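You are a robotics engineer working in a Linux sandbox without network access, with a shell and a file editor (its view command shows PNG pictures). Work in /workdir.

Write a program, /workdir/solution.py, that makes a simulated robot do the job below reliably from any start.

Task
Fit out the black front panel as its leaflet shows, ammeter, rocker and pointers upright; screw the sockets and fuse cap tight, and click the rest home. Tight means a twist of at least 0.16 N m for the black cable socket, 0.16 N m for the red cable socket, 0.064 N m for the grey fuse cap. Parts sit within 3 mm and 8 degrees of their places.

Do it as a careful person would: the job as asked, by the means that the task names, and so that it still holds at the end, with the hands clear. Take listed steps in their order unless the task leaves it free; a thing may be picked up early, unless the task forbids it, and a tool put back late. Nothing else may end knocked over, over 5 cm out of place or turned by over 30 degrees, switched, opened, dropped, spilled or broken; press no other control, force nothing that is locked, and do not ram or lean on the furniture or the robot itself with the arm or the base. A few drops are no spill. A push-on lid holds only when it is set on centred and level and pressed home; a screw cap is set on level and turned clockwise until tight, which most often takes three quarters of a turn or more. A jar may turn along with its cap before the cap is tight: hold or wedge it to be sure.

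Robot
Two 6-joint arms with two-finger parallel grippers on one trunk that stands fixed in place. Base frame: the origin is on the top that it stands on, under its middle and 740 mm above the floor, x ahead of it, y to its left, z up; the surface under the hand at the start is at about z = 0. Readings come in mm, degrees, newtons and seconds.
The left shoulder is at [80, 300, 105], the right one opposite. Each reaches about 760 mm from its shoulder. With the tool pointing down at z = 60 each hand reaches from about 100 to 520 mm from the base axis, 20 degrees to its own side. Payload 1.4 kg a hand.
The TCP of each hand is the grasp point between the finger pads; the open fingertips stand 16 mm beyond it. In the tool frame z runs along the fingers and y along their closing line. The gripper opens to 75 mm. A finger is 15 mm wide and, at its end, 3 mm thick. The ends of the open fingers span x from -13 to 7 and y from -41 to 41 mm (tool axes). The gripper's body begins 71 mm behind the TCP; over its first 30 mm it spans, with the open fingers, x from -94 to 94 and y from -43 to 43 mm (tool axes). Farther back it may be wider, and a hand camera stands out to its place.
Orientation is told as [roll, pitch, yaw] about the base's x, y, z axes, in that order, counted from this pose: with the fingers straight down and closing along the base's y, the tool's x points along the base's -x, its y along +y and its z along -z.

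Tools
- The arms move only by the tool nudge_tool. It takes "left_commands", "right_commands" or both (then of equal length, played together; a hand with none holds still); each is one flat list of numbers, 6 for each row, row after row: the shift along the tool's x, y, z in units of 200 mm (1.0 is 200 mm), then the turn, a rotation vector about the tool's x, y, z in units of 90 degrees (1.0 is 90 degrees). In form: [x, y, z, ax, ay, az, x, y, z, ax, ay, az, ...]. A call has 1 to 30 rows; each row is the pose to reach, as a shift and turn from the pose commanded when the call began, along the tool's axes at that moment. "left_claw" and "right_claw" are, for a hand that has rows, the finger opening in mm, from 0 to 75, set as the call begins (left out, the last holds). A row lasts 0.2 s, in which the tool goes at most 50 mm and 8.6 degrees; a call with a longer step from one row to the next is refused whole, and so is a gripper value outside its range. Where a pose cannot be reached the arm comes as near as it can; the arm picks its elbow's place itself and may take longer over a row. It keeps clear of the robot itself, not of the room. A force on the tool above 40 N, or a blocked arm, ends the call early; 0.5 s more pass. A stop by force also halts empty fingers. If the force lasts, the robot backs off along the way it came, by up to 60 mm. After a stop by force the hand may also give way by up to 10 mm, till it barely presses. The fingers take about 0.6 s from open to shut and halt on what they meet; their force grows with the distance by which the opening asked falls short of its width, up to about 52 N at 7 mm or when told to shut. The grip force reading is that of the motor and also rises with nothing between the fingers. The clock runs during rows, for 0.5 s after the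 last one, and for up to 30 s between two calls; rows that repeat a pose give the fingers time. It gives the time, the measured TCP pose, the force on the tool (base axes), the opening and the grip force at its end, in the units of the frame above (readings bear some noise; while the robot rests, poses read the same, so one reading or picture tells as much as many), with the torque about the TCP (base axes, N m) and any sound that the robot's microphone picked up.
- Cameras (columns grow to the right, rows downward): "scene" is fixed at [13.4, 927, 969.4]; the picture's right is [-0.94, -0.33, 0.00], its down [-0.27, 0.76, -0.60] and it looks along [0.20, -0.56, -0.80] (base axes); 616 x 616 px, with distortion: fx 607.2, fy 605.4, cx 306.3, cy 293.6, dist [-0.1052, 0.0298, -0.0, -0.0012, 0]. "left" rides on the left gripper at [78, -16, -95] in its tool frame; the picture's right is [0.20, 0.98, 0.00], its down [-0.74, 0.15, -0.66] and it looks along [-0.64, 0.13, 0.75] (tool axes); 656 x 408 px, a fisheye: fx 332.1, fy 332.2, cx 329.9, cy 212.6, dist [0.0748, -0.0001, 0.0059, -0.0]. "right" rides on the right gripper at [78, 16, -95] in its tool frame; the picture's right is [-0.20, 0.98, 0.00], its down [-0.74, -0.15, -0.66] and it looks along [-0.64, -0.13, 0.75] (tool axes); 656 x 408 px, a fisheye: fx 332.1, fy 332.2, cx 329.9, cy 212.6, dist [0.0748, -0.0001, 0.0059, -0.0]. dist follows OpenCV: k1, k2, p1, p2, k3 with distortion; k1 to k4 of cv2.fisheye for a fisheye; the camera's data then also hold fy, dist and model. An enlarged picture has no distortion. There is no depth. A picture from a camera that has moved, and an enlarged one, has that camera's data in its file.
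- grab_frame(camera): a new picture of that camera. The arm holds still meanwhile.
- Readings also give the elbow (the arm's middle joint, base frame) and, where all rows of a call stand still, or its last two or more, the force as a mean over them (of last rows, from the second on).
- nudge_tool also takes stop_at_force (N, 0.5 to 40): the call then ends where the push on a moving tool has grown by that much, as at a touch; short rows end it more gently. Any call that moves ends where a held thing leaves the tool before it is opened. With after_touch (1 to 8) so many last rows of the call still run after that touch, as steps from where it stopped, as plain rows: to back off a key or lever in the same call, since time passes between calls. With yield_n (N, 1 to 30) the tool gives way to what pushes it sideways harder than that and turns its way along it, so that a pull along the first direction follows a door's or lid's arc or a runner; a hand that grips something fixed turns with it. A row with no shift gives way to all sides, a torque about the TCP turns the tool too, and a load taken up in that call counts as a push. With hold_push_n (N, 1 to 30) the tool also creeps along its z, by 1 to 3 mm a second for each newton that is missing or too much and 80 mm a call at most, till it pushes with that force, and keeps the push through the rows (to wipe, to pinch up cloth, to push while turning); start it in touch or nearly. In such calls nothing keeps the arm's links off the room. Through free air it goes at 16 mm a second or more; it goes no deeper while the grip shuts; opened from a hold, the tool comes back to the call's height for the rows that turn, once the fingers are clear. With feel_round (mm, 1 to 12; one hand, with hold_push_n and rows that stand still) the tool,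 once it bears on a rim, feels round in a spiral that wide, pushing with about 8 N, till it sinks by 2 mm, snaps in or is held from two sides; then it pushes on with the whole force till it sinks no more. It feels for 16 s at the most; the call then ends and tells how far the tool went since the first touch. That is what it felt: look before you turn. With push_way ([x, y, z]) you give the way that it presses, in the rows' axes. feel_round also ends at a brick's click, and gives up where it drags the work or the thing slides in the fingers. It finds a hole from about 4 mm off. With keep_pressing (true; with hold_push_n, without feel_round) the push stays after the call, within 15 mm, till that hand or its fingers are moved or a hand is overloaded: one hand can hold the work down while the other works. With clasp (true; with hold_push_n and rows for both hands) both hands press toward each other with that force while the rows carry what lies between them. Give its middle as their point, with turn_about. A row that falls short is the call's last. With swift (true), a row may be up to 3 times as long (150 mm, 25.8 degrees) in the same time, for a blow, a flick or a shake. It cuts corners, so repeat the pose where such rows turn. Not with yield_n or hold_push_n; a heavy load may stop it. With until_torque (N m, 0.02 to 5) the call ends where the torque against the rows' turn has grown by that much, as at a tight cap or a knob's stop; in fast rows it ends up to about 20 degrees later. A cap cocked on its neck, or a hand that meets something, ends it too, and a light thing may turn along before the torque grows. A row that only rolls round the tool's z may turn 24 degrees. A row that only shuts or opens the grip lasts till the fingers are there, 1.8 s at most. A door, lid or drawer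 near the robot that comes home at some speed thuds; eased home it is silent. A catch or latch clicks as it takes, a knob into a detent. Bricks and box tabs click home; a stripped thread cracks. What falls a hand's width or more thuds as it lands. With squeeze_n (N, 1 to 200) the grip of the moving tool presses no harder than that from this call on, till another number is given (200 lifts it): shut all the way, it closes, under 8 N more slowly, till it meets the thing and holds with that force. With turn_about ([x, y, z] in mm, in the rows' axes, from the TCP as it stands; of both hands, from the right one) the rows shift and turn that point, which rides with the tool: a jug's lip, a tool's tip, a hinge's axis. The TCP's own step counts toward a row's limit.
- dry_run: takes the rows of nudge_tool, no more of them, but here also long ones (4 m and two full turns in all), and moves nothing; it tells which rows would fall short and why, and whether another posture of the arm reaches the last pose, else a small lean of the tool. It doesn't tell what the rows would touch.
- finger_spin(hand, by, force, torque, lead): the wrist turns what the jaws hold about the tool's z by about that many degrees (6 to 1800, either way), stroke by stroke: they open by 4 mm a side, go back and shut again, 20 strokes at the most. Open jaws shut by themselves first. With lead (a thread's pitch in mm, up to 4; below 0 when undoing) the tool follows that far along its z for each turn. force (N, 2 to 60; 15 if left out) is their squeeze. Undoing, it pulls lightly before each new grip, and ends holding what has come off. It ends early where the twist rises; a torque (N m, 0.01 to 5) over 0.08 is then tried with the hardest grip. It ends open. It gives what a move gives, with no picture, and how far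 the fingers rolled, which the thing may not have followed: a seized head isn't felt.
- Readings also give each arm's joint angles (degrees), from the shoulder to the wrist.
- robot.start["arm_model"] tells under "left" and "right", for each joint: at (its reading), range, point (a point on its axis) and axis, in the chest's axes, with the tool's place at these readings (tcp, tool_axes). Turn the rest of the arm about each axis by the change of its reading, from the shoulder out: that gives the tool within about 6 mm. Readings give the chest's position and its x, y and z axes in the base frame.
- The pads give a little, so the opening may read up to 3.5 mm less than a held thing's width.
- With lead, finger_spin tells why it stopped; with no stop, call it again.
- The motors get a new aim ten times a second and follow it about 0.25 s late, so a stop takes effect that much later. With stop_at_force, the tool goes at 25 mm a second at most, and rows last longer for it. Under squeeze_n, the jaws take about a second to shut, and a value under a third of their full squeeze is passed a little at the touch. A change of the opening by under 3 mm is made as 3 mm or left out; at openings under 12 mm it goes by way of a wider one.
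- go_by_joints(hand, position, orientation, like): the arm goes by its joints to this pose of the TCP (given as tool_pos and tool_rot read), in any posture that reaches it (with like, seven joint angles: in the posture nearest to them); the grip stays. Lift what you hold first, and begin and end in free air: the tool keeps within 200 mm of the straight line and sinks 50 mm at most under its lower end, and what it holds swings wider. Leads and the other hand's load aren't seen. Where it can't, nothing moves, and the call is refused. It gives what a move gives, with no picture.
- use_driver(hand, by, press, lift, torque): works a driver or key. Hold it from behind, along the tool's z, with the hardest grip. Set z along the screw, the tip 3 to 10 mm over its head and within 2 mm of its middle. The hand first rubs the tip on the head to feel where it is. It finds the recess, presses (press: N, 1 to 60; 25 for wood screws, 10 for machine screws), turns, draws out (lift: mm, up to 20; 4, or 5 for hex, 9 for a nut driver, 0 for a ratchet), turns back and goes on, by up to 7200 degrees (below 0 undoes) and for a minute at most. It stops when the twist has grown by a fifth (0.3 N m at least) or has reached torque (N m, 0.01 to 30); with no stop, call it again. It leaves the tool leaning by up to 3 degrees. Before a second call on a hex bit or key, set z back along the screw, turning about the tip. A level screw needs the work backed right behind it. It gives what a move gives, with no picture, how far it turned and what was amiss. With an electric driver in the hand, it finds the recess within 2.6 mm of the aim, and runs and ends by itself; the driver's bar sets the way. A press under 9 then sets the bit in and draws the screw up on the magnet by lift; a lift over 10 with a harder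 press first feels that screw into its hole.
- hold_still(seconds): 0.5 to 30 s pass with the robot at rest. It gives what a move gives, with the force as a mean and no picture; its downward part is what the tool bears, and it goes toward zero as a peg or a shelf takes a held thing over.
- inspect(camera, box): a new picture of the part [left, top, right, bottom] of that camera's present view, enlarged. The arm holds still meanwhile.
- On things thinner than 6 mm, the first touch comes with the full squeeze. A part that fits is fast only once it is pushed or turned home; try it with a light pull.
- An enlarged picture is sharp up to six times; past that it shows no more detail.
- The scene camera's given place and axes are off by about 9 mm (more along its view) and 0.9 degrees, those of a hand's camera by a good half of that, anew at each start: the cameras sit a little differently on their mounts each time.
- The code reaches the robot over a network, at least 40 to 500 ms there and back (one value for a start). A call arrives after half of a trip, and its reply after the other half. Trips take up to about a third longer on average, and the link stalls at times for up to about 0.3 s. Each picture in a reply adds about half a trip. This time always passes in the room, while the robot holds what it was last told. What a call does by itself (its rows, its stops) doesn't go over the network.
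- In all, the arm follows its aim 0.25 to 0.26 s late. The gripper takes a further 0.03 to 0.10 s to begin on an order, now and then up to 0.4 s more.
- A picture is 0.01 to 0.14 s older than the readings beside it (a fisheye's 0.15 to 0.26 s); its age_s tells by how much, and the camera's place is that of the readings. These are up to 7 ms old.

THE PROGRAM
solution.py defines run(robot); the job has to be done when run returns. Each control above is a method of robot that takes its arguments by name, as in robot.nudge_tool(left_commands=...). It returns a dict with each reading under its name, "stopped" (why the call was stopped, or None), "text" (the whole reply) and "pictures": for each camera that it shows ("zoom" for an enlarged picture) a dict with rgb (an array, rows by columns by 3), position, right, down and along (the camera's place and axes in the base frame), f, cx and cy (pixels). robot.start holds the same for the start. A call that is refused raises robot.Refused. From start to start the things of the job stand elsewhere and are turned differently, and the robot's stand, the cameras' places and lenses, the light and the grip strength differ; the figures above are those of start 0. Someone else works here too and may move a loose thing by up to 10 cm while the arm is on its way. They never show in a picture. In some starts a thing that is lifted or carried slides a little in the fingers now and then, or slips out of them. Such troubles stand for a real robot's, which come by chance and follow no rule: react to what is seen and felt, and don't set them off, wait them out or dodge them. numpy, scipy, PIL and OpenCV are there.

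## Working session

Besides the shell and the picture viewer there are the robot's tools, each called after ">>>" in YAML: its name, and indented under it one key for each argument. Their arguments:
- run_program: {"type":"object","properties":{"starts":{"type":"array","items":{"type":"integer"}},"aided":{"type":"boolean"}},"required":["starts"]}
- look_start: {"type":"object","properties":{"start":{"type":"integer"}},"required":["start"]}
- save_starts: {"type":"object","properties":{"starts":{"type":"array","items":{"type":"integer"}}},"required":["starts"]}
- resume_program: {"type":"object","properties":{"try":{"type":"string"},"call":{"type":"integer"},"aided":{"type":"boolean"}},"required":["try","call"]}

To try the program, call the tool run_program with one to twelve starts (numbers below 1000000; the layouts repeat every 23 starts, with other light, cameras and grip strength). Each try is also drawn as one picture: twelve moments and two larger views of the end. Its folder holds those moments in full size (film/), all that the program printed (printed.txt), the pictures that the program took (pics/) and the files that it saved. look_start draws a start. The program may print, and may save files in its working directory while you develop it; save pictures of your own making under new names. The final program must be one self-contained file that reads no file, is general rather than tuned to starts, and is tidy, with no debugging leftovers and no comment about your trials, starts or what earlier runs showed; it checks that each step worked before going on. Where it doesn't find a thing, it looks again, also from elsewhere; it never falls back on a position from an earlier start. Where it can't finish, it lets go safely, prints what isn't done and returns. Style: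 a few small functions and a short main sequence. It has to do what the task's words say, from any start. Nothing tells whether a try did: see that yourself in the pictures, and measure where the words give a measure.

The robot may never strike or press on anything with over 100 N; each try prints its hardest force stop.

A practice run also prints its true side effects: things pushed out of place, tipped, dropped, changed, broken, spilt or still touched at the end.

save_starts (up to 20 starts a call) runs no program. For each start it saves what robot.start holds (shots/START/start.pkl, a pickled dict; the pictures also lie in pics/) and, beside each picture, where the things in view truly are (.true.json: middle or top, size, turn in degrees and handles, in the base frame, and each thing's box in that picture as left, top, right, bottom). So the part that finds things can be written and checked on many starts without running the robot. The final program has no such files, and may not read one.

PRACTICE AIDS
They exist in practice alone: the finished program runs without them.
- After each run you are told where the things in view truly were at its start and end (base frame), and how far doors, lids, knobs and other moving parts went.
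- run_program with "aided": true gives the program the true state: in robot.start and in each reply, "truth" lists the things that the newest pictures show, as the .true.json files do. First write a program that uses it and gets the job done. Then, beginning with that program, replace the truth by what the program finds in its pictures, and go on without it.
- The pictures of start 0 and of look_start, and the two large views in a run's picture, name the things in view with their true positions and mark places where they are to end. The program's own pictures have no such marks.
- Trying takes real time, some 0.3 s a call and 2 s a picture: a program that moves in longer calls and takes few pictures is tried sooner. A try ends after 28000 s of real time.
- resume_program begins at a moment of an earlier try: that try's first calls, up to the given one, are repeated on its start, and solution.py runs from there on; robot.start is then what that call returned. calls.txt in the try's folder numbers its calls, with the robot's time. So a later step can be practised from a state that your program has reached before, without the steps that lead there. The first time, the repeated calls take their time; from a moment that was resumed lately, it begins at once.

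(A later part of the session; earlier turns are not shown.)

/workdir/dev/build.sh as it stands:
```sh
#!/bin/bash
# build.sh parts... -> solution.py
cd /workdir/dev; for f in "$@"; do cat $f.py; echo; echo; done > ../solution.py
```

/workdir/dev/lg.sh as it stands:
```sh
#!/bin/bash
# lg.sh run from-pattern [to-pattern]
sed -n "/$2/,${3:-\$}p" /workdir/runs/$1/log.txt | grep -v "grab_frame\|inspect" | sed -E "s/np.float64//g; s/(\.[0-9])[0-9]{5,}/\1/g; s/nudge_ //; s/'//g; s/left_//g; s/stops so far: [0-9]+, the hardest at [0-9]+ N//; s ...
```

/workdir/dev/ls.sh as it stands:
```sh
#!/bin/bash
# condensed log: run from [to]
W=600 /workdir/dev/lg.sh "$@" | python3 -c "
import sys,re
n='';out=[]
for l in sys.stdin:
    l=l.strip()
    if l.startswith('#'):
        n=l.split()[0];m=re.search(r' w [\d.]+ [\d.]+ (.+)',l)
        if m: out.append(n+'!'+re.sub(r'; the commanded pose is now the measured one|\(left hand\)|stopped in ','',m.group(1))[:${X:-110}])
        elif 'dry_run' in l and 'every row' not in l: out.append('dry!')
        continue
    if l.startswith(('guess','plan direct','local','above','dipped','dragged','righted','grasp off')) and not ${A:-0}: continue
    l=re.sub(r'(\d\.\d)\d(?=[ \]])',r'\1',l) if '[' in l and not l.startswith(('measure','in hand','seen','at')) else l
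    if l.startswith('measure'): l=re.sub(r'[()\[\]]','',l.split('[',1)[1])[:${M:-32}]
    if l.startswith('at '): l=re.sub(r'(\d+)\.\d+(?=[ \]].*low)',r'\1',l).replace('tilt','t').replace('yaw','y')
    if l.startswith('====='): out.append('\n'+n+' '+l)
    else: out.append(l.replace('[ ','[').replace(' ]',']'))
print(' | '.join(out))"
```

>>> run_program:
  starts: [230,231,232,233,234,235,236,237,238,239,240,248]

```text
start 230: the program ran to its end; ended at 1085 s after 625 calls; force stops 0; side effects: none; picture: runs/030_start230/film.png
truly, at the start (base frame, mm): panel fuse middle [250.0, 160.0, 19.0], turned 104.0 degrees; ammeter middle [388.0, 633.0, 18.0], turned -103.0 degrees; mains rocker middle [363.0, 223.0, 17.0], turned -92.0 degrees; green lamp lens middle [132.0, 339.0, 8.0], turned 52.0 degrees; yellow lamp lens middle [454.0, 132.0, 8.0], turned 40.0 degrees; black cable socket middle [409.0, 738.0, 17.0], turned -79.0 degrees; red cable socket middle [100.0, 463.0, 17.0], turned 90.0 degrees; grey fuse cap middle [166.0, 605.0, 10.0], turned -132.0 degrees; red pointer knob middle [278.0, 700.0, 11.0], turned -130.0 degrees; blue pointer knob middle [426.0, 283.0, 11.0], turned -34.0 degrees; red scrap tray middle [300.0, -340.0, 15.0], turned -90.0 degrees; red guard knob middle [220.0, -235.0, 9.0], turned 180.0 degrees; panel leaflet middle [568.0, 458.0, 133.0], turned -93.0 degrees; drive leaflet middle [579.0, -125.0, 133.0], turned -90.0 degrees; worn drive roller middle [410.0, 45.0, 6.0], turned -90.0 degrees; yellow roller knob middle [340.0, 45.0, 9.0], turned 180.0 degrees
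truly, at the end (base frame, mm): ammeter middle [393.0, 495.0, 46.0], turned -90.0 degrees; mains rocker middle [327.0, 388.0, 49.0], turned -90.0 degrees; green lamp lens middle [397.0, 428.0, 53.0], turned -66.0 degrees; yellow lamp lens middle [397.0, 386.0, 53.0], turned -78.0 degrees; black cable socket middle [250.0, 510.0, 51.0], turned -10.0 degrees; red cable socket middle [250.0, 390.0, 51.0], turned 37.0 degrees; grey fuse cap middle [250.0, 450.0, 68.0], turned -88.0 degrees; red pointer knob middle [323.0, 504.0, 63.0], turned -91.0 degrees; blue pointer knob middle [323.0, 446.0, 63.0], turned -91.0 degrees; red scrap tray middle [300.0, -340.0, 15.0], turned -90.0 degrees; red guard knob middle [220.0, -235.0, 9.0], turned 180.0 degrees; drive leaflet middle [579.0, -125.0, 133.0], turned -90.0 degrees; clear roller guard middle [215.0, -115.0, 6.0], turned -90.0 degrees; yellow roller knob middle [340.0, 45.0, 9.0], turned 180.0 degrees; new drive roller middle [250.0, 45.0, 6.0], turned -65.0 degrees; panel leaflet middle [568.0, 458.0, 133.0], turned -93.0 degrees
Setback with the ammeter: stopped in row 5 (left hand): the held thing left the tool; the commanded pose is now the measured one
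Setback with the rocker: it is not fast
Setback with the black socket: stopped in row 13 (left hand): the held thing left the tool; the commanded pose is now the measured one
The panel is fitted out.

start 231: the program ran to its end; ended at 1415 s after 878 calls; force stops 0; side effects: none; picture: runs/030_start231/film.png
truly, at the start (base frame, mm): panel fuse middle [132.0, 107.0, 19.0], turned -100.0 degrees; ammeter middle [375.0, 546.0, 18.0], turned 172.0 degrees; mains rocker middle [397.0, 155.0, 12.0], turned 123.0 degrees; green lamp lens middle [128.0, 370.0, 8.0], turned 124.0 degrees; yellow lamp lens middle [240.0, 89.0, 8.0], turned -149.0 degrees; black cable socket middle [129.0, 505.0, 17.0], turned 13.0 degrees; grey fuse cap middle [102.0, 656.0, 10.0], turned 63.0 degrees; red pointer knob middle [346.0, 629.0, 11.0], turned -118.0 degrees; red scrap tray middle [250.0, -390.0, 15.0], turned -90.0 degrees; red guard knob middle [170.0, -285.0, 9.0], turned 180.0 degrees; clear roller guard middle [165.0, -165.0, 6.0], turned -90.0 degrees; panel leaflet middle [525.0, 500.0, 133.0], turned -90.0 degrees; drive leaflet middle [529.0, -175.0, 133.0], turned -90.0 degrees; yellow roller knob middle [290.0, -5.0, 9.0], turned 180.0 degrees; worn drive roller middle [360.0, -5.0, 6.0], turned -90.0 degrees; new drive roller middle [200.0, -5.0, 6.0], turned -65.0 degrees
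truly, at the end (base frame, mm): ammeter middle [343.0, 445.0, 46.0], turned -90.0 degrees; mains rocker middle [277.0, 338.0, 49.0], turned -91.0 degrees; green lamp lens middle [347.0, 378.0, 53.0], turned 74.0 degrees; yellow lamp lens middle [347.0, 336.0, 53.0], turned 105.0 degrees; black cable socket middle [200.0, 460.0, 51.0], turned -50.0 degrees; red cable socket middle [200.0, 340.0, 51.0], turned -87.0 degrees; grey fuse cap middle [200.0, 400.0, 68.0], turned 88.0 degrees; red pointer knob middle [273.0, 454.0, 63.0], turned -91.0 degrees; blue pointer knob middle [273.0, 396.0, 63.0], turned -90.0 degrees; red scrap tray middle [250.0, -390.0, 15.0], turned -90.0 degrees; red guard knob middle [170.0, -285.0, 9.0], turned 180.0 degrees; clear roller guard middle [165.0, -165.0, 6.0], turned -90.0 degrees; drive leaflet middle [529.0, -175.0, 133.0], turned -90.0 degrees; panel leaflet middle [525.0, 500.0, 133.0], turned -90.0 degrees; yellow roller knob middle [290.0, -5.0, 9.0], turned 180.0 degrees; worn drive roller middle [360.0, -5.0, 6.0], turned -90.0 degrees
Setback with the rocker: it is not fast
Setback with the black socket: it is not where it was
Setback with the red socket: it is not fast
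The panel is fitted out.

start 232: the program ran to its end; ended at 1275 s after 672 calls; force stops 0; side effects: none; picture: runs/030_start232/film.png
truly, at the start (base frame, mm): panel fuse middle [161.0, 247.0, 19.0], turned -8.0 degrees; ammeter middle [459.0, 660.0, 18.0], turned -153.0 degrees; mains rocker middle [337.0, 152.0, 12.0], turned 53.0 degrees; green lamp lens middle [235.0, 505.0, 8.0], turned 95.0 degrees; yellow lamp lens middle [557.0, 190.0, 8.0], turned -82.0 degrees; black cable socket middle [306.0, 660.0, 17.0], turned 7.0 degrees; red cable socket middle [426.0, 265.0, 17.0], turned 126.0 degrees; grey fuse cap middle [181.0, 567.0, 10.0], turned -44.0 degrees; red pointer knob middle [356.0, 542.0, 11.0], turned 81.0 degrees; blue pointer knob middle [177.0, 397.0, 11.0], turned -151.0 degrees; red scrap tray middle [350.0, -390.0, 15.0], turned -90.0 degrees; red guard knob middle [270.0, -285.0, 9.0], turned 180.0 degrees; clear roller guard middle [265.0, -165.0, 6.0], turned -90.0 degrees; drive leaflet middle [629.0, -175.0, 133.0], turned -90.0 degrees; yellow roller knob middle [390.0, -5.0, 9.0], turned 180.0 degrees; worn drive roller middle [460.0, -5.0, 6.0], turned -90.0 degrees
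truly, at the end (base frame, mm): ammeter middle [443.0, 445.0, 46.0], turned -90.0 degrees; mains rocker middle [377.0, 338.0, 49.0], turned -90.0 degrees; green lamp lens middle [447.0, 378.0, 53.0], turned 71.0 degrees; yellow lamp lens middle [447.0, 336.0, 53.0], turned -59.0 degrees; black cable socket middle [300.0, 460.0, 51.0], turned -6.0 degrees; red cable socket middle [300.0, 340.0, 51.0], turned -177.0 degrees; grey fuse cap middle [300.0, 400.0, 68.0], turned -65.0 degrees; red pointer knob middle [373.0, 454.0, 63.0], turned -89.0 degrees; blue pointer knob middle [373.0, 396.0, 63.0], turned -90.0 degrees; red scrap tray middle [350.0, -390.0, 15.0], turned -90.0 degrees; red guard knob middle [270.0, -285.0, 9.0], turned 180.0 degrees; clear roller guard middle [265.0, -165.0, 6.0], turned -90.0 degrees; drive leaflet middle [629.0, -175.0, 133.0], turned -90.0 degrees; yellow roller knob middle [390.0, -5.0, 9.0], turned 180.0 degrees; worn drive roller middle [460.0, -5.0, 6.0], turned -90.0 degrees; new drive roller middle [300.0, -5.0, 6.0], turned -65.0 degrees
Setback with the yellow lens: it is not where it was
Setback with the yellow lens: stopped in row 8 (left hand): the held thing left the tool; the commanded pose is now the measured one
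Setback with the yellow lens: it did not go in
The panel is fitted out.

start 233: the program ran to its end; ended at 1173 s after 626 calls; force stops 0; side effects: none; picture: runs/030_start233/film.png
truly, at the start (base frame, mm): panel fuse middle [580.0, 112.0, 19.0], turned 34.0 degrees; ammeter middle [462.0, 580.0, 18.0], turned -86.0 degrees; mains rocker middle [421.0, 135.0, 12.0], turned -70.0 degrees; green lamp lens middle [279.0, 269.0, 8.0], turned -17.0 degrees; yellow lamp lens middle [480.0, 248.0, 8.0], turned 104.0 degrees; black cable socket middle [213.0, 524.0, 17.0], turned 174.0 degrees; red cable socket middle [241.0, 183.0, 17.0], turned -133.0 degrees; grey fuse cap middle [231.0, 300.0, 10.0], turned 86.0 degrees; red pointer knob middle [394.0, 612.0, 11.0], turned 16.0 degrees; blue pointer knob middle [344.0, 175.0, 11.0], turned -94.0 degrees; red scrap tray middle [350.0, -390.0, 15.0], turned -90.0 degrees; red guard knob middle [270.0, -285.0, 9.0], turned 180.0 degrees; clear roller guard middle [265.0, -165.0, 6.0], turned -90.0 degrees; panel leaflet middle [618.0, 372.0, 133.0], turned -92.0 degrees; drive leaflet middle [629.0, -175.0, 133.0], turned -90.0 degrees; yellow roller knob middle [390.0, -5.0, 9.0], turned 180.0 degrees
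truly, at the end (base frame, mm): ammeter middle [443.0, 445.0, 46.0], turned -90.0 degrees; mains rocker middle [377.0, 338.0, 49.0], turned -89.0 degrees; green lamp lens middle [447.0, 378.0, 53.0], turned -38.0 degrees; yellow lamp lens middle [447.0, 336.0, 53.0], turned -111.0 degrees; black cable socket middle [300.0, 460.0, 51.0], turned 118.0 degrees; red cable socket middle [300.0, 340.0, 51.0], turned -124.0 degrees; grey fuse cap middle [300.0, 400.0, 68.0], turned -52.0 degrees; red pointer knob middle [373.0, 454.0, 63.0], turned -90.0 degrees; blue pointer knob middle [373.0, 396.0, 63.0], turned -90.0 degrees; red scrap tray middle [350.0, -390.0, 15.0], turned -90.0 degrees; red guard knob middle [270.0, -285.0, 9.0], turned 180.0 degrees; clear roller guard middle [265.0, -165.0, 6.0], turned -90.0 degrees; drive leaflet middle [629.0, -175.0, 133.0], turned -90.0 degrees; yellow roller knob middle [390.0, -5.0, 9.0], turned 180.0 degrees; worn drive roller middle [460.0, -5.0, 6.0], turned -90.0 degrees; panel leaflet middle [618.0, 372.0, 133.0], turned -92.0 degrees
Setback with the yellow lens: it did not go in
Setback with the fuse: it did not go in
Setback with the red knob: it did not go in
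The panel is fitted out.

start 234: the program ran to its end; ended at 1124 s after 600 calls; force stops 0; side effects: none; picture: runs/030_start234/film.png
truly, at the start (base frame, mm): panel fuse middle [508.0, 76.0, 19.0], turned 142.0 degrees; ammeter middle [391.0, 502.0, 18.0], turned -99.0 degrees; mains rocker middle [425.0, 218.0, 17.0], turned 105.0 degrees; green lamp lens middle [572.0, 80.0, 8.0], turned 132.0 degrees; yellow lamp lens middle [425.0, 81.0, 8.0], turned 38.0 degrees; black cable socket middle [445.0, 615.0, 17.0], turned 146.0 degrees; red cable socket middle [252.0, 122.0, 17.0], turned 89.0 degrees; grey fuse cap middle [198.0, 365.0, 10.0], turned -109.0 degrees; red pointer knob middle [231.0, 499.0, 11.0], turned -20.0 degrees; blue pointer knob middle [237.0, 200.0, 11.0], turned 25.0 degrees; red guard knob middle [270.0, -335.0, 9.0], turned 180.0 degrees; red scrap tray middle [350.0, -440.0, 15.0], turned -90.0 degrees; clear roller guard middle [265.0, -215.0, 6.0], turned -90.0 degrees; drive leaflet middle [629.0, -225.0, 133.0], turned -90.0 degrees; yellow roller knob middle [390.0, -55.0, 9.0], turned 180.0 degrees; worn drive roller middle [460.0, -55.0, 6.0], turned -90.0 degrees
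truly, at the end (base frame, mm): ammeter middle [443.0, 395.0, 46.0], turned -90.0 degrees; mains rocker middle [377.0, 288.0, 49.0], turned -90.0 degrees; green lamp lens middle [447.0, 328.0, 53.0], turned -48.0 degrees; yellow lamp lens middle [447.0, 286.0, 53.0], turned -25.0 degrees; black cable socket middle [300.0, 410.0, 51.0], turned 89.0 degrees; red cable socket middle [300.0, 290.0, 51.0], turned -150.0 degrees; grey fuse cap middle [300.0, 350.0, 68.0], turned 104.0 degrees; red pointer knob middle [373.0, 404.0, 63.0], turned -90.0 degrees; blue pointer knob middle [373.0, 346.0, 63.0], turned -90.0 degrees; red guard knob middle [270.0, -335.0, 9.0], turned 180.0 degrees; red scrap tray middle [350.0, -440.0, 15.0], turned -90.0 degrees; clear roller guard middle [265.0, -215.0, 6.0], turned -90.0 degrees; drive leaflet middle [629.0, -225.0, 133.0], turned -90.0 degrees; yellow roller knob middle [390.0, -55.0, 9.0], turned 180.0 degrees; worn drive roller middle [460.0, -55.0, 6.0], turned -90.0 degrees; new drive roller middle [300.0, -55.0, 6.0], turned -65.0 degrees
Setback with the blue knob: it did not go in
Setback with the blue knob: it did not go in
The panel is fitted out.

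start 235: the program ran to its end; ended at 1514 s after 691 calls; force stops 0; side effects: none; picture: runs/030_start235/film.png
truly, at the start (base frame, mm): panel fuse middle [220.0, 99.0, 19.0], turned -127.0 degrees; ammeter middle [411.0, 520.0, 18.0], turned -119.0 degrees; mains rocker middle [412.0, 22.0, 12.0], turned 61.0 degrees; green lamp lens middle [384.0, 215.0, 8.0], turned -121.0 degrees; yellow lamp lens middle [256.0, 199.0, 8.0], turned 88.0 degrees; black cable socket middle [150.0, 494.0, 17.0], turned 100.0 degrees; red cable socket middle [215.0, 257.0, 17.0], turned -114.0 degrees; grey fuse cap middle [269.0, 556.0, 10.0], turned 68.0 degrees; red pointer knob middle [218.0, 344.0, 11.0], turned -173.0 degrees; blue pointer knob middle [416.0, 114.0, 11.0], turned 34.0 degrees; red guard knob middle [270.0, -335.0, 9.0], turned 180.0 degrees; red scrap tray middle [350.0, -440.0, 15.0], turned -90.0 degrees; clear roller guard middle [265.0, -215.0, 6.0], turned -90.0 degrees; panel leaflet middle [620.0, 352.0, 133.0], turned -90.0 degrees; drive leaflet middle [629.0, -225.0, 133.0], turned -90.0 degrees; yellow roller knob middle [390.0, -55.0, 9.0], turned 180.0 degrees
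truly, at the end (base frame, mm): ammeter middle [443.0, 395.0, 46.0], turned -90.0 degrees; mains rocker middle [377.0, 288.0, 49.0], turned -91.0 degrees; green lamp lens middle [447.0, 328.0, 53.0], turned -52.0 degrees; yellow lamp lens middle [447.0, 286.0, 53.0], turned 119.0 degrees; black cable socket middle [300.0, 410.0, 51.0], turned -32.0 degrees; red cable socket middle [300.0, 290.0, 51.0], turned -143.0 degrees; grey fuse cap middle [300.0, 350.0, 68.0], turned 113.0 degrees; red pointer knob middle [373.0, 404.0, 63.0], turned -90.0 degrees; blue pointer knob middle [373.0, 346.0, 63.0], turned -90.0 degrees; red guard knob middle [270.0, -335.0, 9.0], turned 180.0 degrees; red scrap tray middle [350.0, -440.0, 15.0], turned -90.0 degrees; clear roller guard middle [265.0, -215.0, 6.0], turned -90.0 degrees; drive leaflet middle [629.0, -225.0, 133.0], turned -90.0 degrees; yellow roller knob middle [390.0, -55.0, 9.0], turned 180.0 degrees; worn drive roller middle [460.0, -55.0, 6.0], turned -90.0 degrees; new drive roller middle [300.0, -55.0, 6.0], turned -65.0 degrees
Setback with the green lens: the hand is held up
Setback with the green lens: the hand is held up
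Setback with the green lens: the hand is held up
The panel is fitted out.

start 236: the program ran to its end; ended at 1675 s after 689 calls; force stops 0; side effects: none; picture: runs/030_start236/film.png
truly, at the start (base frame, mm): panel fuse middle [423.0, 182.0, 19.0], turned 101.0 degrees; ammeter middle [413.0, 582.0, 18.0], turned -57.0 degrees; mains rocker middle [460.0, 133.0, 12.0], turned 96.0 degrees; green lamp lens middle [170.0, 205.0, 8.0], turned 74.0 degrees; yellow lamp lens middle [327.0, 118.0, 8.0], turned -8.0 degrees; black cable socket middle [273.0, 544.0, 17.0], turned 150.0 degrees; red cable socket middle [295.0, 191.0, 17.0], turned -76.0 degrees; grey fuse cap middle [396.0, 657.0, 10.0], turned 169.0 degrees; red pointer knob middle [442.0, 662.0, 11.0], turned -91.0 degrees; blue pointer knob middle [172.0, 365.0, 11.0], turned -169.0 degrees; red scrap tray middle [350.0, -390.0, 15.0], turned -90.0 degrees; red guard knob middle [270.0, -285.0, 9.0], turned 180.0 degrees; clear roller guard middle [265.0, -165.0, 6.0], turned -90.0 degrees; drive leaflet middle [629.0, -175.0, 133.0], turned -90.0 degrees; yellow roller knob middle [390.0, -5.0, 9.0], turned 180.0 degrees; worn drive roller middle [460.0, -5.0, 6.0], turned -90.0 degrees
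truly, at the end (base frame, mm): ammeter middle [443.0, 445.0, 46.0], turned -91.0 degrees; mains rocker middle [377.0, 338.0, 49.0], turned -91.0 degrees; green lamp lens middle [447.0, 378.0, 53.0], turned -105.0 degrees; yellow lamp lens middle [447.0, 336.0, 53.0], turned 43.0 degrees; black cable socket middle [300.0, 460.0, 51.0], turned -52.0 degrees; red cable socket middle [300.0, 340.0, 51.0], turned -1.0 degrees; grey fuse cap middle [300.0, 400.0, 68.0], turned -63.0 degrees; red pointer knob middle [373.0, 454.0, 63.0], turned -90.0 degrees; blue pointer knob middle [373.0, 396.0, 63.0], turned -91.0 degrees; red scrap tray middle [350.0, -390.0, 15.0], turned -90.0 degrees; red guard knob middle [270.0, -285.0, 9.0], turned 180.0 degrees; clear roller guard middle [265.0, -165.0, 6.0], turned -90.0 degrees; drive leaflet middle [629.0, -175.0, 133.0], turned -90.0 degrees; yellow roller knob middle [390.0, -5.0, 9.0], turned 180.0 degrees; panel leaflet middle [618.0, 377.0, 133.0], turned -91.0 degrees; worn drive roller middle [460.0, -5.0, 6.0], turned -90.0 degrees
Setback with the ammeter: it is not where it was
Setback with the yellow lens: it did not go in
Setback with the red socket: stopped in row 5 (left hand): the held thing left the tool; the commanded pose is now the measured one
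The panel is fitted out.

start 237: the program ran to its end; ended at 1428 s after 660 calls; force stops 0; side effects: none; picture: runs/030_start237/film.png
truly, at the start (base frame, mm): panel fuse middle [226.0, 513.0, 19.0], turned 150.0 degrees; ammeter middle [433.0, 569.0, 18.0], turned -131.0 degrees; mains rocker middle [463.0, 222.0, 12.0], turned 102.0 degrees; green lamp lens middle [183.0, 288.0, 8.0], turned -118.0 degrees; yellow lamp lens middle [291.0, 137.0, 8.0], turned -170.0 degrees; black cable socket middle [270.0, 563.0, 17.0], turned -55.0 degrees; red cable socket middle [246.0, 263.0, 17.0], turned 176.0 degrees; grey fuse cap middle [351.0, 529.0, 10.0], turned -12.0 degrees; red pointer knob middle [315.0, 636.0, 11.0], turned -130.0 degrees; blue pointer knob middle [349.0, 164.0, 11.0], turned -49.0 degrees; red scrap tray middle [350.0, -390.0, 15.0], turned -90.0 degrees; red guard knob middle [270.0, -285.0, 9.0], turned 180.0 degrees; clear roller guard middle [265.0, -165.0, 6.0], turned -90.0 degrees; drive leaflet middle [629.0, -175.0, 133.0], turned -90.0 degrees; yellow roller knob middle [390.0, -5.0, 9.0], turned 180.0 degrees; worn drive roller middle [460.0, -5.0, 6.0], turned -90.0 degrees
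truly, at the end (base frame, mm): ammeter middle [443.0, 445.0, 46.0], turned -90.0 degrees; mains rocker middle [377.0, 338.0, 49.0], turned -90.0 degrees; green lamp lens middle [447.0, 378.0, 53.0], turned 83.0 degrees; yellow lamp lens middle [447.0, 336.0, 53.0], turned 146.0 degrees; black cable socket middle [300.0, 460.0, 51.0], turned -43.0 degrees; red cable socket middle [300.0, 340.0, 51.0], turned 162.0 degrees; grey fuse cap middle [300.0, 400.0, 68.0], turned 16.0 degrees; red pointer knob middle [373.0, 454.0, 63.0], turned -89.0 degrees; blue pointer knob middle [373.0, 396.0, 63.0], turned -90.0 degrees; red scrap tray middle [350.0, -390.0, 15.0], turned -90.0 degrees; red guard knob middle [270.0, -285.0, 9.0], turned 180.0 degrees; clear roller guard middle [265.0, -165.0, 6.0], turned -90.0 degrees; drive leaflet middle [629.0, -175.0, 133.0], turned -90.0 degrees; yellow roller knob middle [390.0, -5.0, 9.0], turned 180.0 degrees; worn drive roller middle [460.0, -5.0, 6.0], turned -90.0 degrees; panel leaflet middle [613.0, 382.0, 133.0], turned -91.0 degrees
Setback with the ammeter: it is not where it was
Setback with the yellow lens: it is not fast
Setback with the red knob: it did not go in
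Setback with the blue knob: it did not go in
The panel is fitted out.

start 238: the program ran to its end; ended at 1280 s after 659 calls; force stops 0; side effects: none; picture: runs/030_start238/film.png
truly, at the start (base frame, mm): panel fuse middle [458.0, 63.0, 19.0], turned 156.0 degrees; ammeter middle [315.0, 441.0, 18.0], turned -176.0 degrees; mains rocker middle [380.0, -15.0, 12.0], turned -166.0 degrees; green lamp lens middle [178.0, 100.0, 8.0], turned 131.0 degrees; yellow lamp lens middle [367.0, 167.0, 8.0], turned 161.0 degrees; black cable socket middle [217.0, 256.0, 17.0], turned 36.0 degrees; red cable socket middle [595.0, 26.0, 17.0], turned -66.0 degrees; grey fuse cap middle [213.0, 394.0, 10.0], turned -83.0 degrees; red pointer knob middle [213.0, 481.0, 11.0], turned 169.0 degrees; blue pointer knob middle [503.0, 13.0, 11.0], turned -162.0 degrees; clear roller guard middle [265.0, -265.0, 6.0], turned -90.0 degrees; red guard knob middle [270.0, -385.0, 9.0], turned 180.0 degrees; yellow roller knob middle [390.0, -105.0, 9.0], turned 180.0 degrees; drive leaflet middle [629.0, -275.0, 133.0], turned -90.0 degrees; red scrap tray middle [350.0, -490.0, 15.0], turned -90.0 degrees; worn drive roller middle [460.0, -105.0, 6.0], turned -90.0 degrees
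truly, at the end (base frame, mm): ammeter middle [443.0, 345.0, 46.0], turned -90.0 degrees; mains rocker middle [377.0, 238.0, 49.0], turned -91.0 degrees; green lamp lens middle [447.0, 278.0, 53.0], turned 127.0 degrees; yellow lamp lens middle [447.0, 236.0, 53.0], turned 80.0 degrees; black cable socket middle [300.0, 360.0, 51.0], turned -118.0 degrees; red cable socket middle [300.0, 240.0, 51.0], turned -149.0 degrees; grey fuse cap middle [300.0, 300.0, 68.0], turned -79.0 degrees; red pointer knob middle [373.0, 354.0, 63.0], turned -89.0 degrees; blue pointer knob middle [373.0, 296.0, 63.0], turned -91.0 degrees; clear roller guard middle [265.0, -265.0, 6.0], turned -90.0 degrees; red guard knob middle [270.0, -385.0, 9.0], turned 180.0 degrees; yellow roller knob middle [390.0, -105.0, 9.0], turned 180.0 degrees; drive leaflet middle [629.0, -275.0, 133.0], turned -90.0 degrees; red scrap tray middle [350.0, -490.0, 15.0], turned -90.0 degrees; worn drive roller middle [460.0, -105.0, 6.0], turned -90.0 degrees; new drive roller middle [300.0, -105.0, 6.0], turned -65.0 degrees
The panel is fitted out.

start 239: the program ran to its end; ended at 1047 s after 563 calls; force stops 0; side effects: none; picture: runs/030_start239/film.png
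truly, at the start (base frame, mm): panel fuse middle [256.0, 136.0, 19.0], turned -143.0 degrees; ammeter middle [375.0, 604.0, 18.0], turned 145.0 degrees; mains rocker middle [489.0, 187.0, 12.0], turned 78.0 degrees; green lamp lens middle [378.0, 154.0, 8.0], turned 94.0 degrees; yellow lamp lens middle [330.0, 174.0, 8.0], turned 59.0 degrees; black cable socket middle [229.0, 659.0, 17.0], turned -80.0 degrees; red cable socket middle [418.0, 232.0, 17.0], turned -118.0 degrees; grey fuse cap middle [110.0, 664.0, 10.0], turned 85.0 degrees; red pointer knob middle [120.0, 447.0, 11.0], turned -129.0 degrees; blue pointer knob middle [327.0, 319.0, 11.0], turned 88.0 degrees; red scrap tray middle [300.0, -340.0, 15.0], turned -90.0 degrees; red guard knob middle [220.0, -235.0, 9.0], turned 180.0 degrees; panel leaflet middle [579.0, 465.0, 133.0], turned -90.0 degrees; drive leaflet middle [579.0, -125.0, 133.0], turned -90.0 degrees; worn drive roller middle [410.0, 45.0, 6.0], turned -90.0 degrees; yellow roller knob middle [340.0, 45.0, 9.0], turned 180.0 degrees
truly, at the end (base frame, mm): ammeter middle [393.0, 495.0, 46.0], turned -90.0 degrees; mains rocker middle [327.0, 388.0, 49.0], turned -90.0 degrees; green lamp lens middle [397.0, 428.0, 53.0], turned -69.0 degrees; yellow lamp lens middle [397.0, 386.0, 53.0], turned -80.0 degrees; black cable socket middle [250.0, 510.0, 51.0], turned 83.0 degrees; red cable socket middle [250.0, 390.0, 51.0], turned 1.0 degrees; grey fuse cap middle [250.0, 450.0, 68.0], turned -3.0 degrees; red pointer knob middle [323.0, 504.0, 63.0], turned -91.0 degrees; blue pointer knob middle [323.0, 446.0, 63.0], turned -89.0 degrees; red scrap tray middle [300.0, -340.0, 15.0], turned -90.0 degrees; red guard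 knob middle [220.0, -235.0, 9.0], turned 180.0 degrees; drive leaflet middle [579.0, -125.0, 133.0], turned -90.0 degrees; clear roller guard middle [215.0, -115.0, 6.0], turned -90.0 degrees; yellow roller knob middle [340.0, 45.0, 9.0], turned 180.0 degrees; new drive roller middle [250.0, 45.0, 6.0], turned -65.0 degrees; panel leaflet middle [579.0, 465.0, 133.0], turned -90.0 degrees
The panel is fitted out.

start 240: the program ran to its end; ended at 1483 s after 757 calls; force stops 0; side effects: none; picture: runs/030_start240/film.png
truly, at the start (base frame, mm): panel fuse middle [235.0, 288.0, 19.0], turned 71.0 degrees; ammeter middle [437.0, 456.0, 18.0], turned 142.0 degrees; mains rocker middle [465.0, 89.0, 12.0], turned 31.0 degrees; green lamp lens middle [588.0, 80.0, 8.0], turned -167.0 degrees; yellow lamp lens middle [373.0, 173.0, 8.0], turned -27.0 degrees; black cable socket middle [357.0, 490.0, 17.0], turned -139.0 degrees; red cable socket middle [91.0, 86.0, 17.0], turned -171.0 degrees; grey fuse cap middle [146.0, 440.0, 10.0], turned 58.0 degrees; red pointer knob middle [159.0, 510.0, 11.0], turned 25.0 degrees; clear roller guard middle [265.0, -265.0, 6.0], turned -90.0 degrees; red guard knob middle [270.0, -385.0, 9.0], turned 180.0 degrees; panel leaflet middle [619.0, 348.0, 133.0], turned -89.0 degrees; yellow roller knob middle [390.0, -105.0, 9.0], turned 180.0 degrees; drive leaflet middle [629.0, -275.0, 133.0], turned -90.0 degrees; red scrap tray middle [350.0, -490.0, 15.0], turned -90.0 degrees; worn drive roller middle [460.0, -105.0, 6.0], turned -90.0 degrees
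truly, at the end (base frame, mm): ammeter middle [443.0, 345.0, 46.0], turned -90.0 degrees; mains rocker middle [377.0, 238.0, 49.0], turned -92.0 degrees; green lamp lens middle [447.0, 278.0, 53.0], turned -90.0 degrees; yellow lamp lens middle [447.0, 236.0, 53.0], turned -168.0 degrees; black cable socket middle [300.0, 360.0, 51.0], turned -89.0 degrees; red cable socket middle [300.0, 240.0, 51.0], turned 153.0 degrees; grey fuse cap middle [300.0, 300.0, 68.0], turned -84.0 degrees; red pointer knob middle [373.0, 354.0, 63.0], turned -91.0 degrees; blue pointer knob middle [373.0, 296.0, 63.0], turned -89.0 degrees; clear roller guard middle [265.0, -265.0, 6.0], turned -90.0 degrees; red guard knob middle [270.0, -385.0, 9.0], turned 180.0 degrees; yellow roller knob middle [390.0, -105.0, 9.0], turned 180.0 degrees; drive leaflet middle [629.0, -275.0, 133.0], turned -90.0 degrees; red scrap tray middle [350.0, -490.0, 15.0], turned -90.0 degrees; worn drive roller middle [460.0, -105.0, 6.0], turned -90.0 degrees; new drive roller middle [300.0, -105.0, 6.0], turned -65.0 degrees
Setback with the green lens: it did not go in
Setback with the green lens: it did not go in
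Setback with the yellow lens: the hand is held up
Setback with the yellow lens: the hand is held up
Setback with the yellow lens: it did not go in
Setback with the fuse cap: it did not go in
The panel is fitted out.

start 248: the program ran to its end; ended at 1214 s after 661 calls; force stops 0; side effects: none; picture: runs/030_start248/film.png
truly, at the start (base frame, mm): panel fuse middle [478.0, 228.0, 19.0], turned 161.0 degrees; ammeter middle [375.0, 547.0, 18.0], turned -112.0 degrees; mains rocker middle [508.0, 27.0, 12.0], turned 138.0 degrees; green lamp lens middle [502.0, 147.0, 8.0], turned 60.0 degrees; yellow lamp lens middle [493.0, 97.0, 8.0], turned -71.0 degrees; black cable socket middle [203.0, 412.0, 17.0], turned -144.0 degrees; red cable socket middle [262.0, 213.0, 17.0], turned 156.0 degrees; grey fuse cap middle [120.0, 423.0, 10.0], turned -92.0 degrees; red pointer knob middle [458.0, 577.0, 11.0], turned 23.0 degrees; blue pointer knob middle [185.0, 299.0, 11.0], turned 64.0 degrees; red guard knob middle [270.0, -335.0, 9.0], turned 180.0 degrees; red scrap tray middle [350.0, -440.0, 15.0], turned -90.0 degrees; clear roller guard middle [265.0, -215.0, 6.0], turned -90.0 degrees; drive leaflet middle [629.0, -225.0, 133.0], turned -90.0 degrees; yellow roller knob middle [390.0, -55.0, 9.0], turned 180.0 degrees; worn drive roller middle [460.0, -55.0, 6.0], turned -90.0 degrees
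truly, at the end (base frame, mm): ammeter middle [443.0, 395.0, 46.0], turned -91.0 degrees; mains rocker middle [377.0, 288.0, 49.0], turned -90.0 degrees; green lamp lens middle [447.0, 328.0, 53.0], turned 59.0 degrees; yellow lamp lens middle [447.0, 286.0, 53.0], turned 175.0 degrees; black cable socket middle [300.0, 410.0, 51.0], turned 173.0 degrees; red cable socket middle [300.0, 290.0, 51.0], turned -113.0 degrees; grey fuse cap middle [300.0, 350.0, 68.0], turned -137.0 degrees; red pointer knob middle [373.0, 404.0, 63.0], turned -89.0 degrees; blue pointer knob middle [373.0, 346.0, 63.0], turned -90.0 degrees; red guard knob middle [270.0, -335.0, 9.0], turned 180.0 degrees; red scrap tray middle [350.0, -440.0, 15.0], turned -90.0 degrees; clear roller guard middle [265.0, -215.0, 6.0], turned -90.0 degrees; drive leaflet middle [629.0, -225.0, 133.0], turned -90.0 degrees; yellow roller knob middle [390.0, -55.0, 9.0], turned 180.0 degrees; worn drive roller middle [460.0, -55.0, 6.0], turned -90.0 degrees; new drive roller middle [300.0, -55.0, 6.0], turned -65.0 degrees
Setback with the ammeter: stopped in row 5 (left hand): the held thing left the tool; the commanded pose is now the measured one
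Setback with the fuse cap: it is not where it was
Setback with the red knob: it did not go in
The panel is fitted out.
```

```bash
cd /workdir; ls runs/030_start235 runs/030_start235/film; head -c 1500 runs/030_start235/calls.txt; echo; grep -c . runs/030_start235/calls.txt; grep -i "snap\|click\|heard" runs/030_start235/calls.txt | cut -c1-200 | head
```

```text
runs/030_start235:
calls.txt
film
film.png
pics
printed.txt
solution.py

runs/030_start235/film:
00_0s.png
01_44s.png
02_110s.png
03_176s.png
04_257s.png
05_359s.png
06_552s.png
07_766s.png
08_943s.png
09_1106s.png
10_1364s.png
11_1514s.png
1 3.4 s nudge_tool
2 3.8 s grab_frame
3 7.6 s nudge_tool
4 8.0 s grab_frame
5 12.2 s nudge_tool
6 12.6 s grab_frame
7 16.4 s nudge_tool
8 16.9 s grab_frame
9 21.4 s nudge_tool
10 21.9 s grab_frame
11 28.2 s nudge_tool
12 28.6 s grab_frame
13 32.4 s nudge_tool
14 32.8 s grab_frame
15 37.8 s nudge_tool
16 38.2 s grab_frame
17 44.4 s nudge_tool
18 44.8 s grab_frame
19 48.1 s nudge_tool
20 48.5 s grab_frame
21 51.5 s nudge_tool
22 51.9 s grab_frame
23 54.7 s nudge_tool
24 55.1 s grab_frame
25 59.5 s nudge_tool
26 59.9 s grab_frame
27 65.2 s nudge_tool
28 65.6 s grab_frame
29 68.9 s nudge_tool
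30 69.2 s grab_frame
31 72.6 s nudge_tool
32 73.0 s grab_frame
33 78.5 s nudge_tool
34 78.9 s grab_frame
35 95.4 s nudge_tool
36 95.8 s inspect
37 104.3 s nudge_tool
38 106.2 s nudge_tool
39 106.6 s inspect
40 108.4 s nudge_tool
41 110.5 s nudge_tool
42 112.0 s nudge_tool
43 113.9 s nudge_tool
44 115.6 s nudge_tool
45 116.1 s inspect
46 122.7 s nudge_tool
47 123.1 s inspect
48 124.8 s grab_frame
49 126.9 s nudge_tool
50 128.2 s nudge_tool
51 129.6 s nudge_tool
52 131.4 s nudge_tool
53 136.0 s nudge_tool
54 138.5 s nudge_tool
55 139.8 s nudge_tool
56 141.2 s nudge_tool
57 143.0 s nudge_tool
58 144.7 s nudge_tool
59 147.5 s nudge_tool
60 148.8 s nudge_tool
61 150.7 s nudge_tool
62 154.4 s nudge_tool
63 156.2 s nudge_tool
64 157.9 s nudge_tool
65 163.4 s nudge_tool
66 163.8 s inspect
67 176.2 s nudge_tool
68 178.9 s nudge_tool
69 179.3 s inspect
70 181.3 s nudge_tool
71 182.6 s nudge_tool
72 18
691
```

View /workdir/runs/030_start235/film.png

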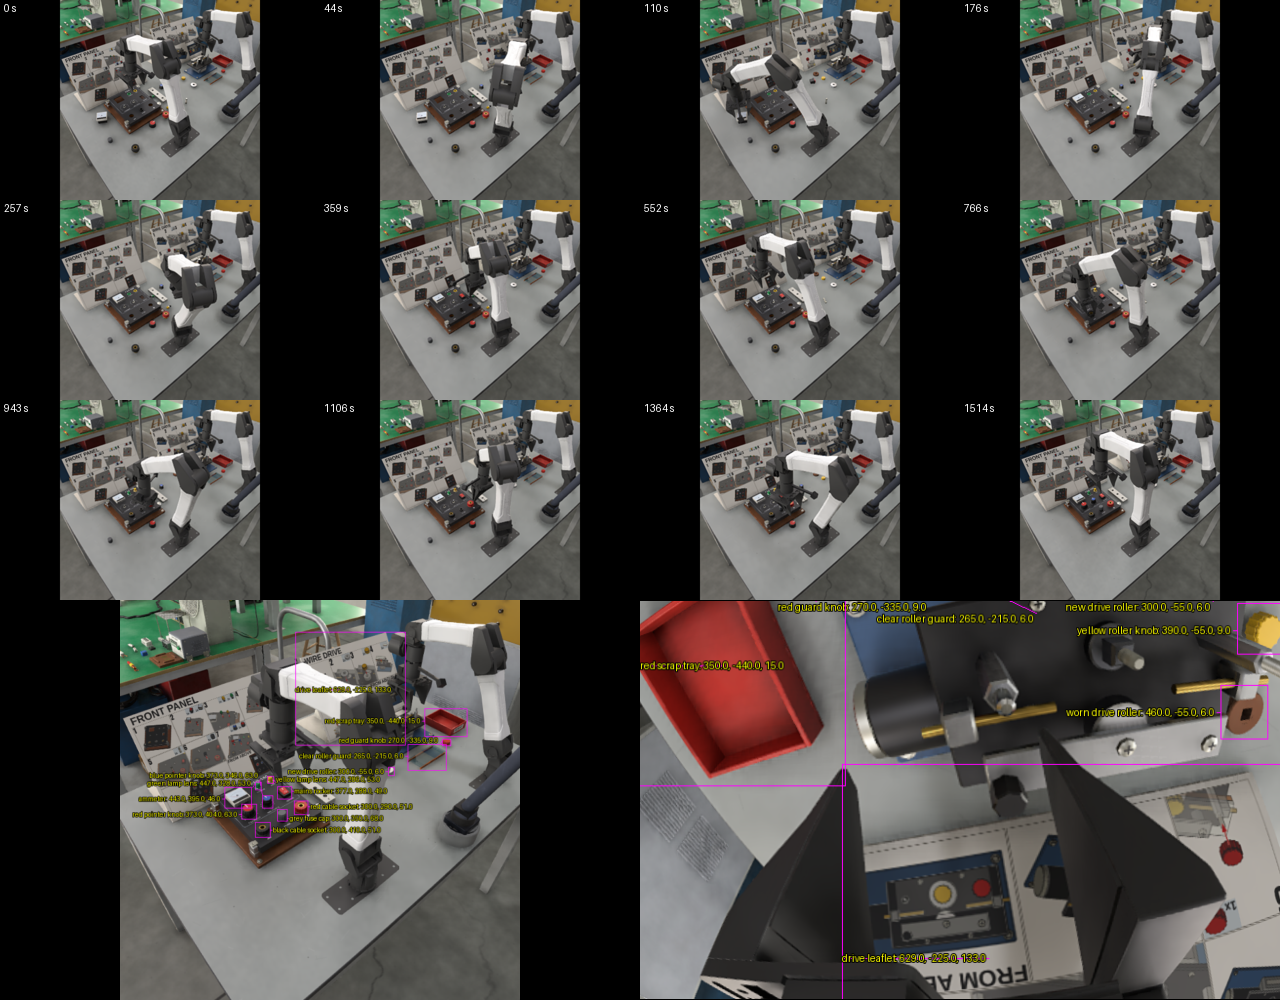

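```bash
cd /workdir; cp solution.py dev/v7/final_a.py; dev/build.sh geo kin vis models parts match arm panel bench plan job tail e12; python3 -c "import solution" ; rm -f log.txt; sed -i 's/MISHAP the \[a-z \]* //' dev/ls.sh
```

```text
(no output)
```

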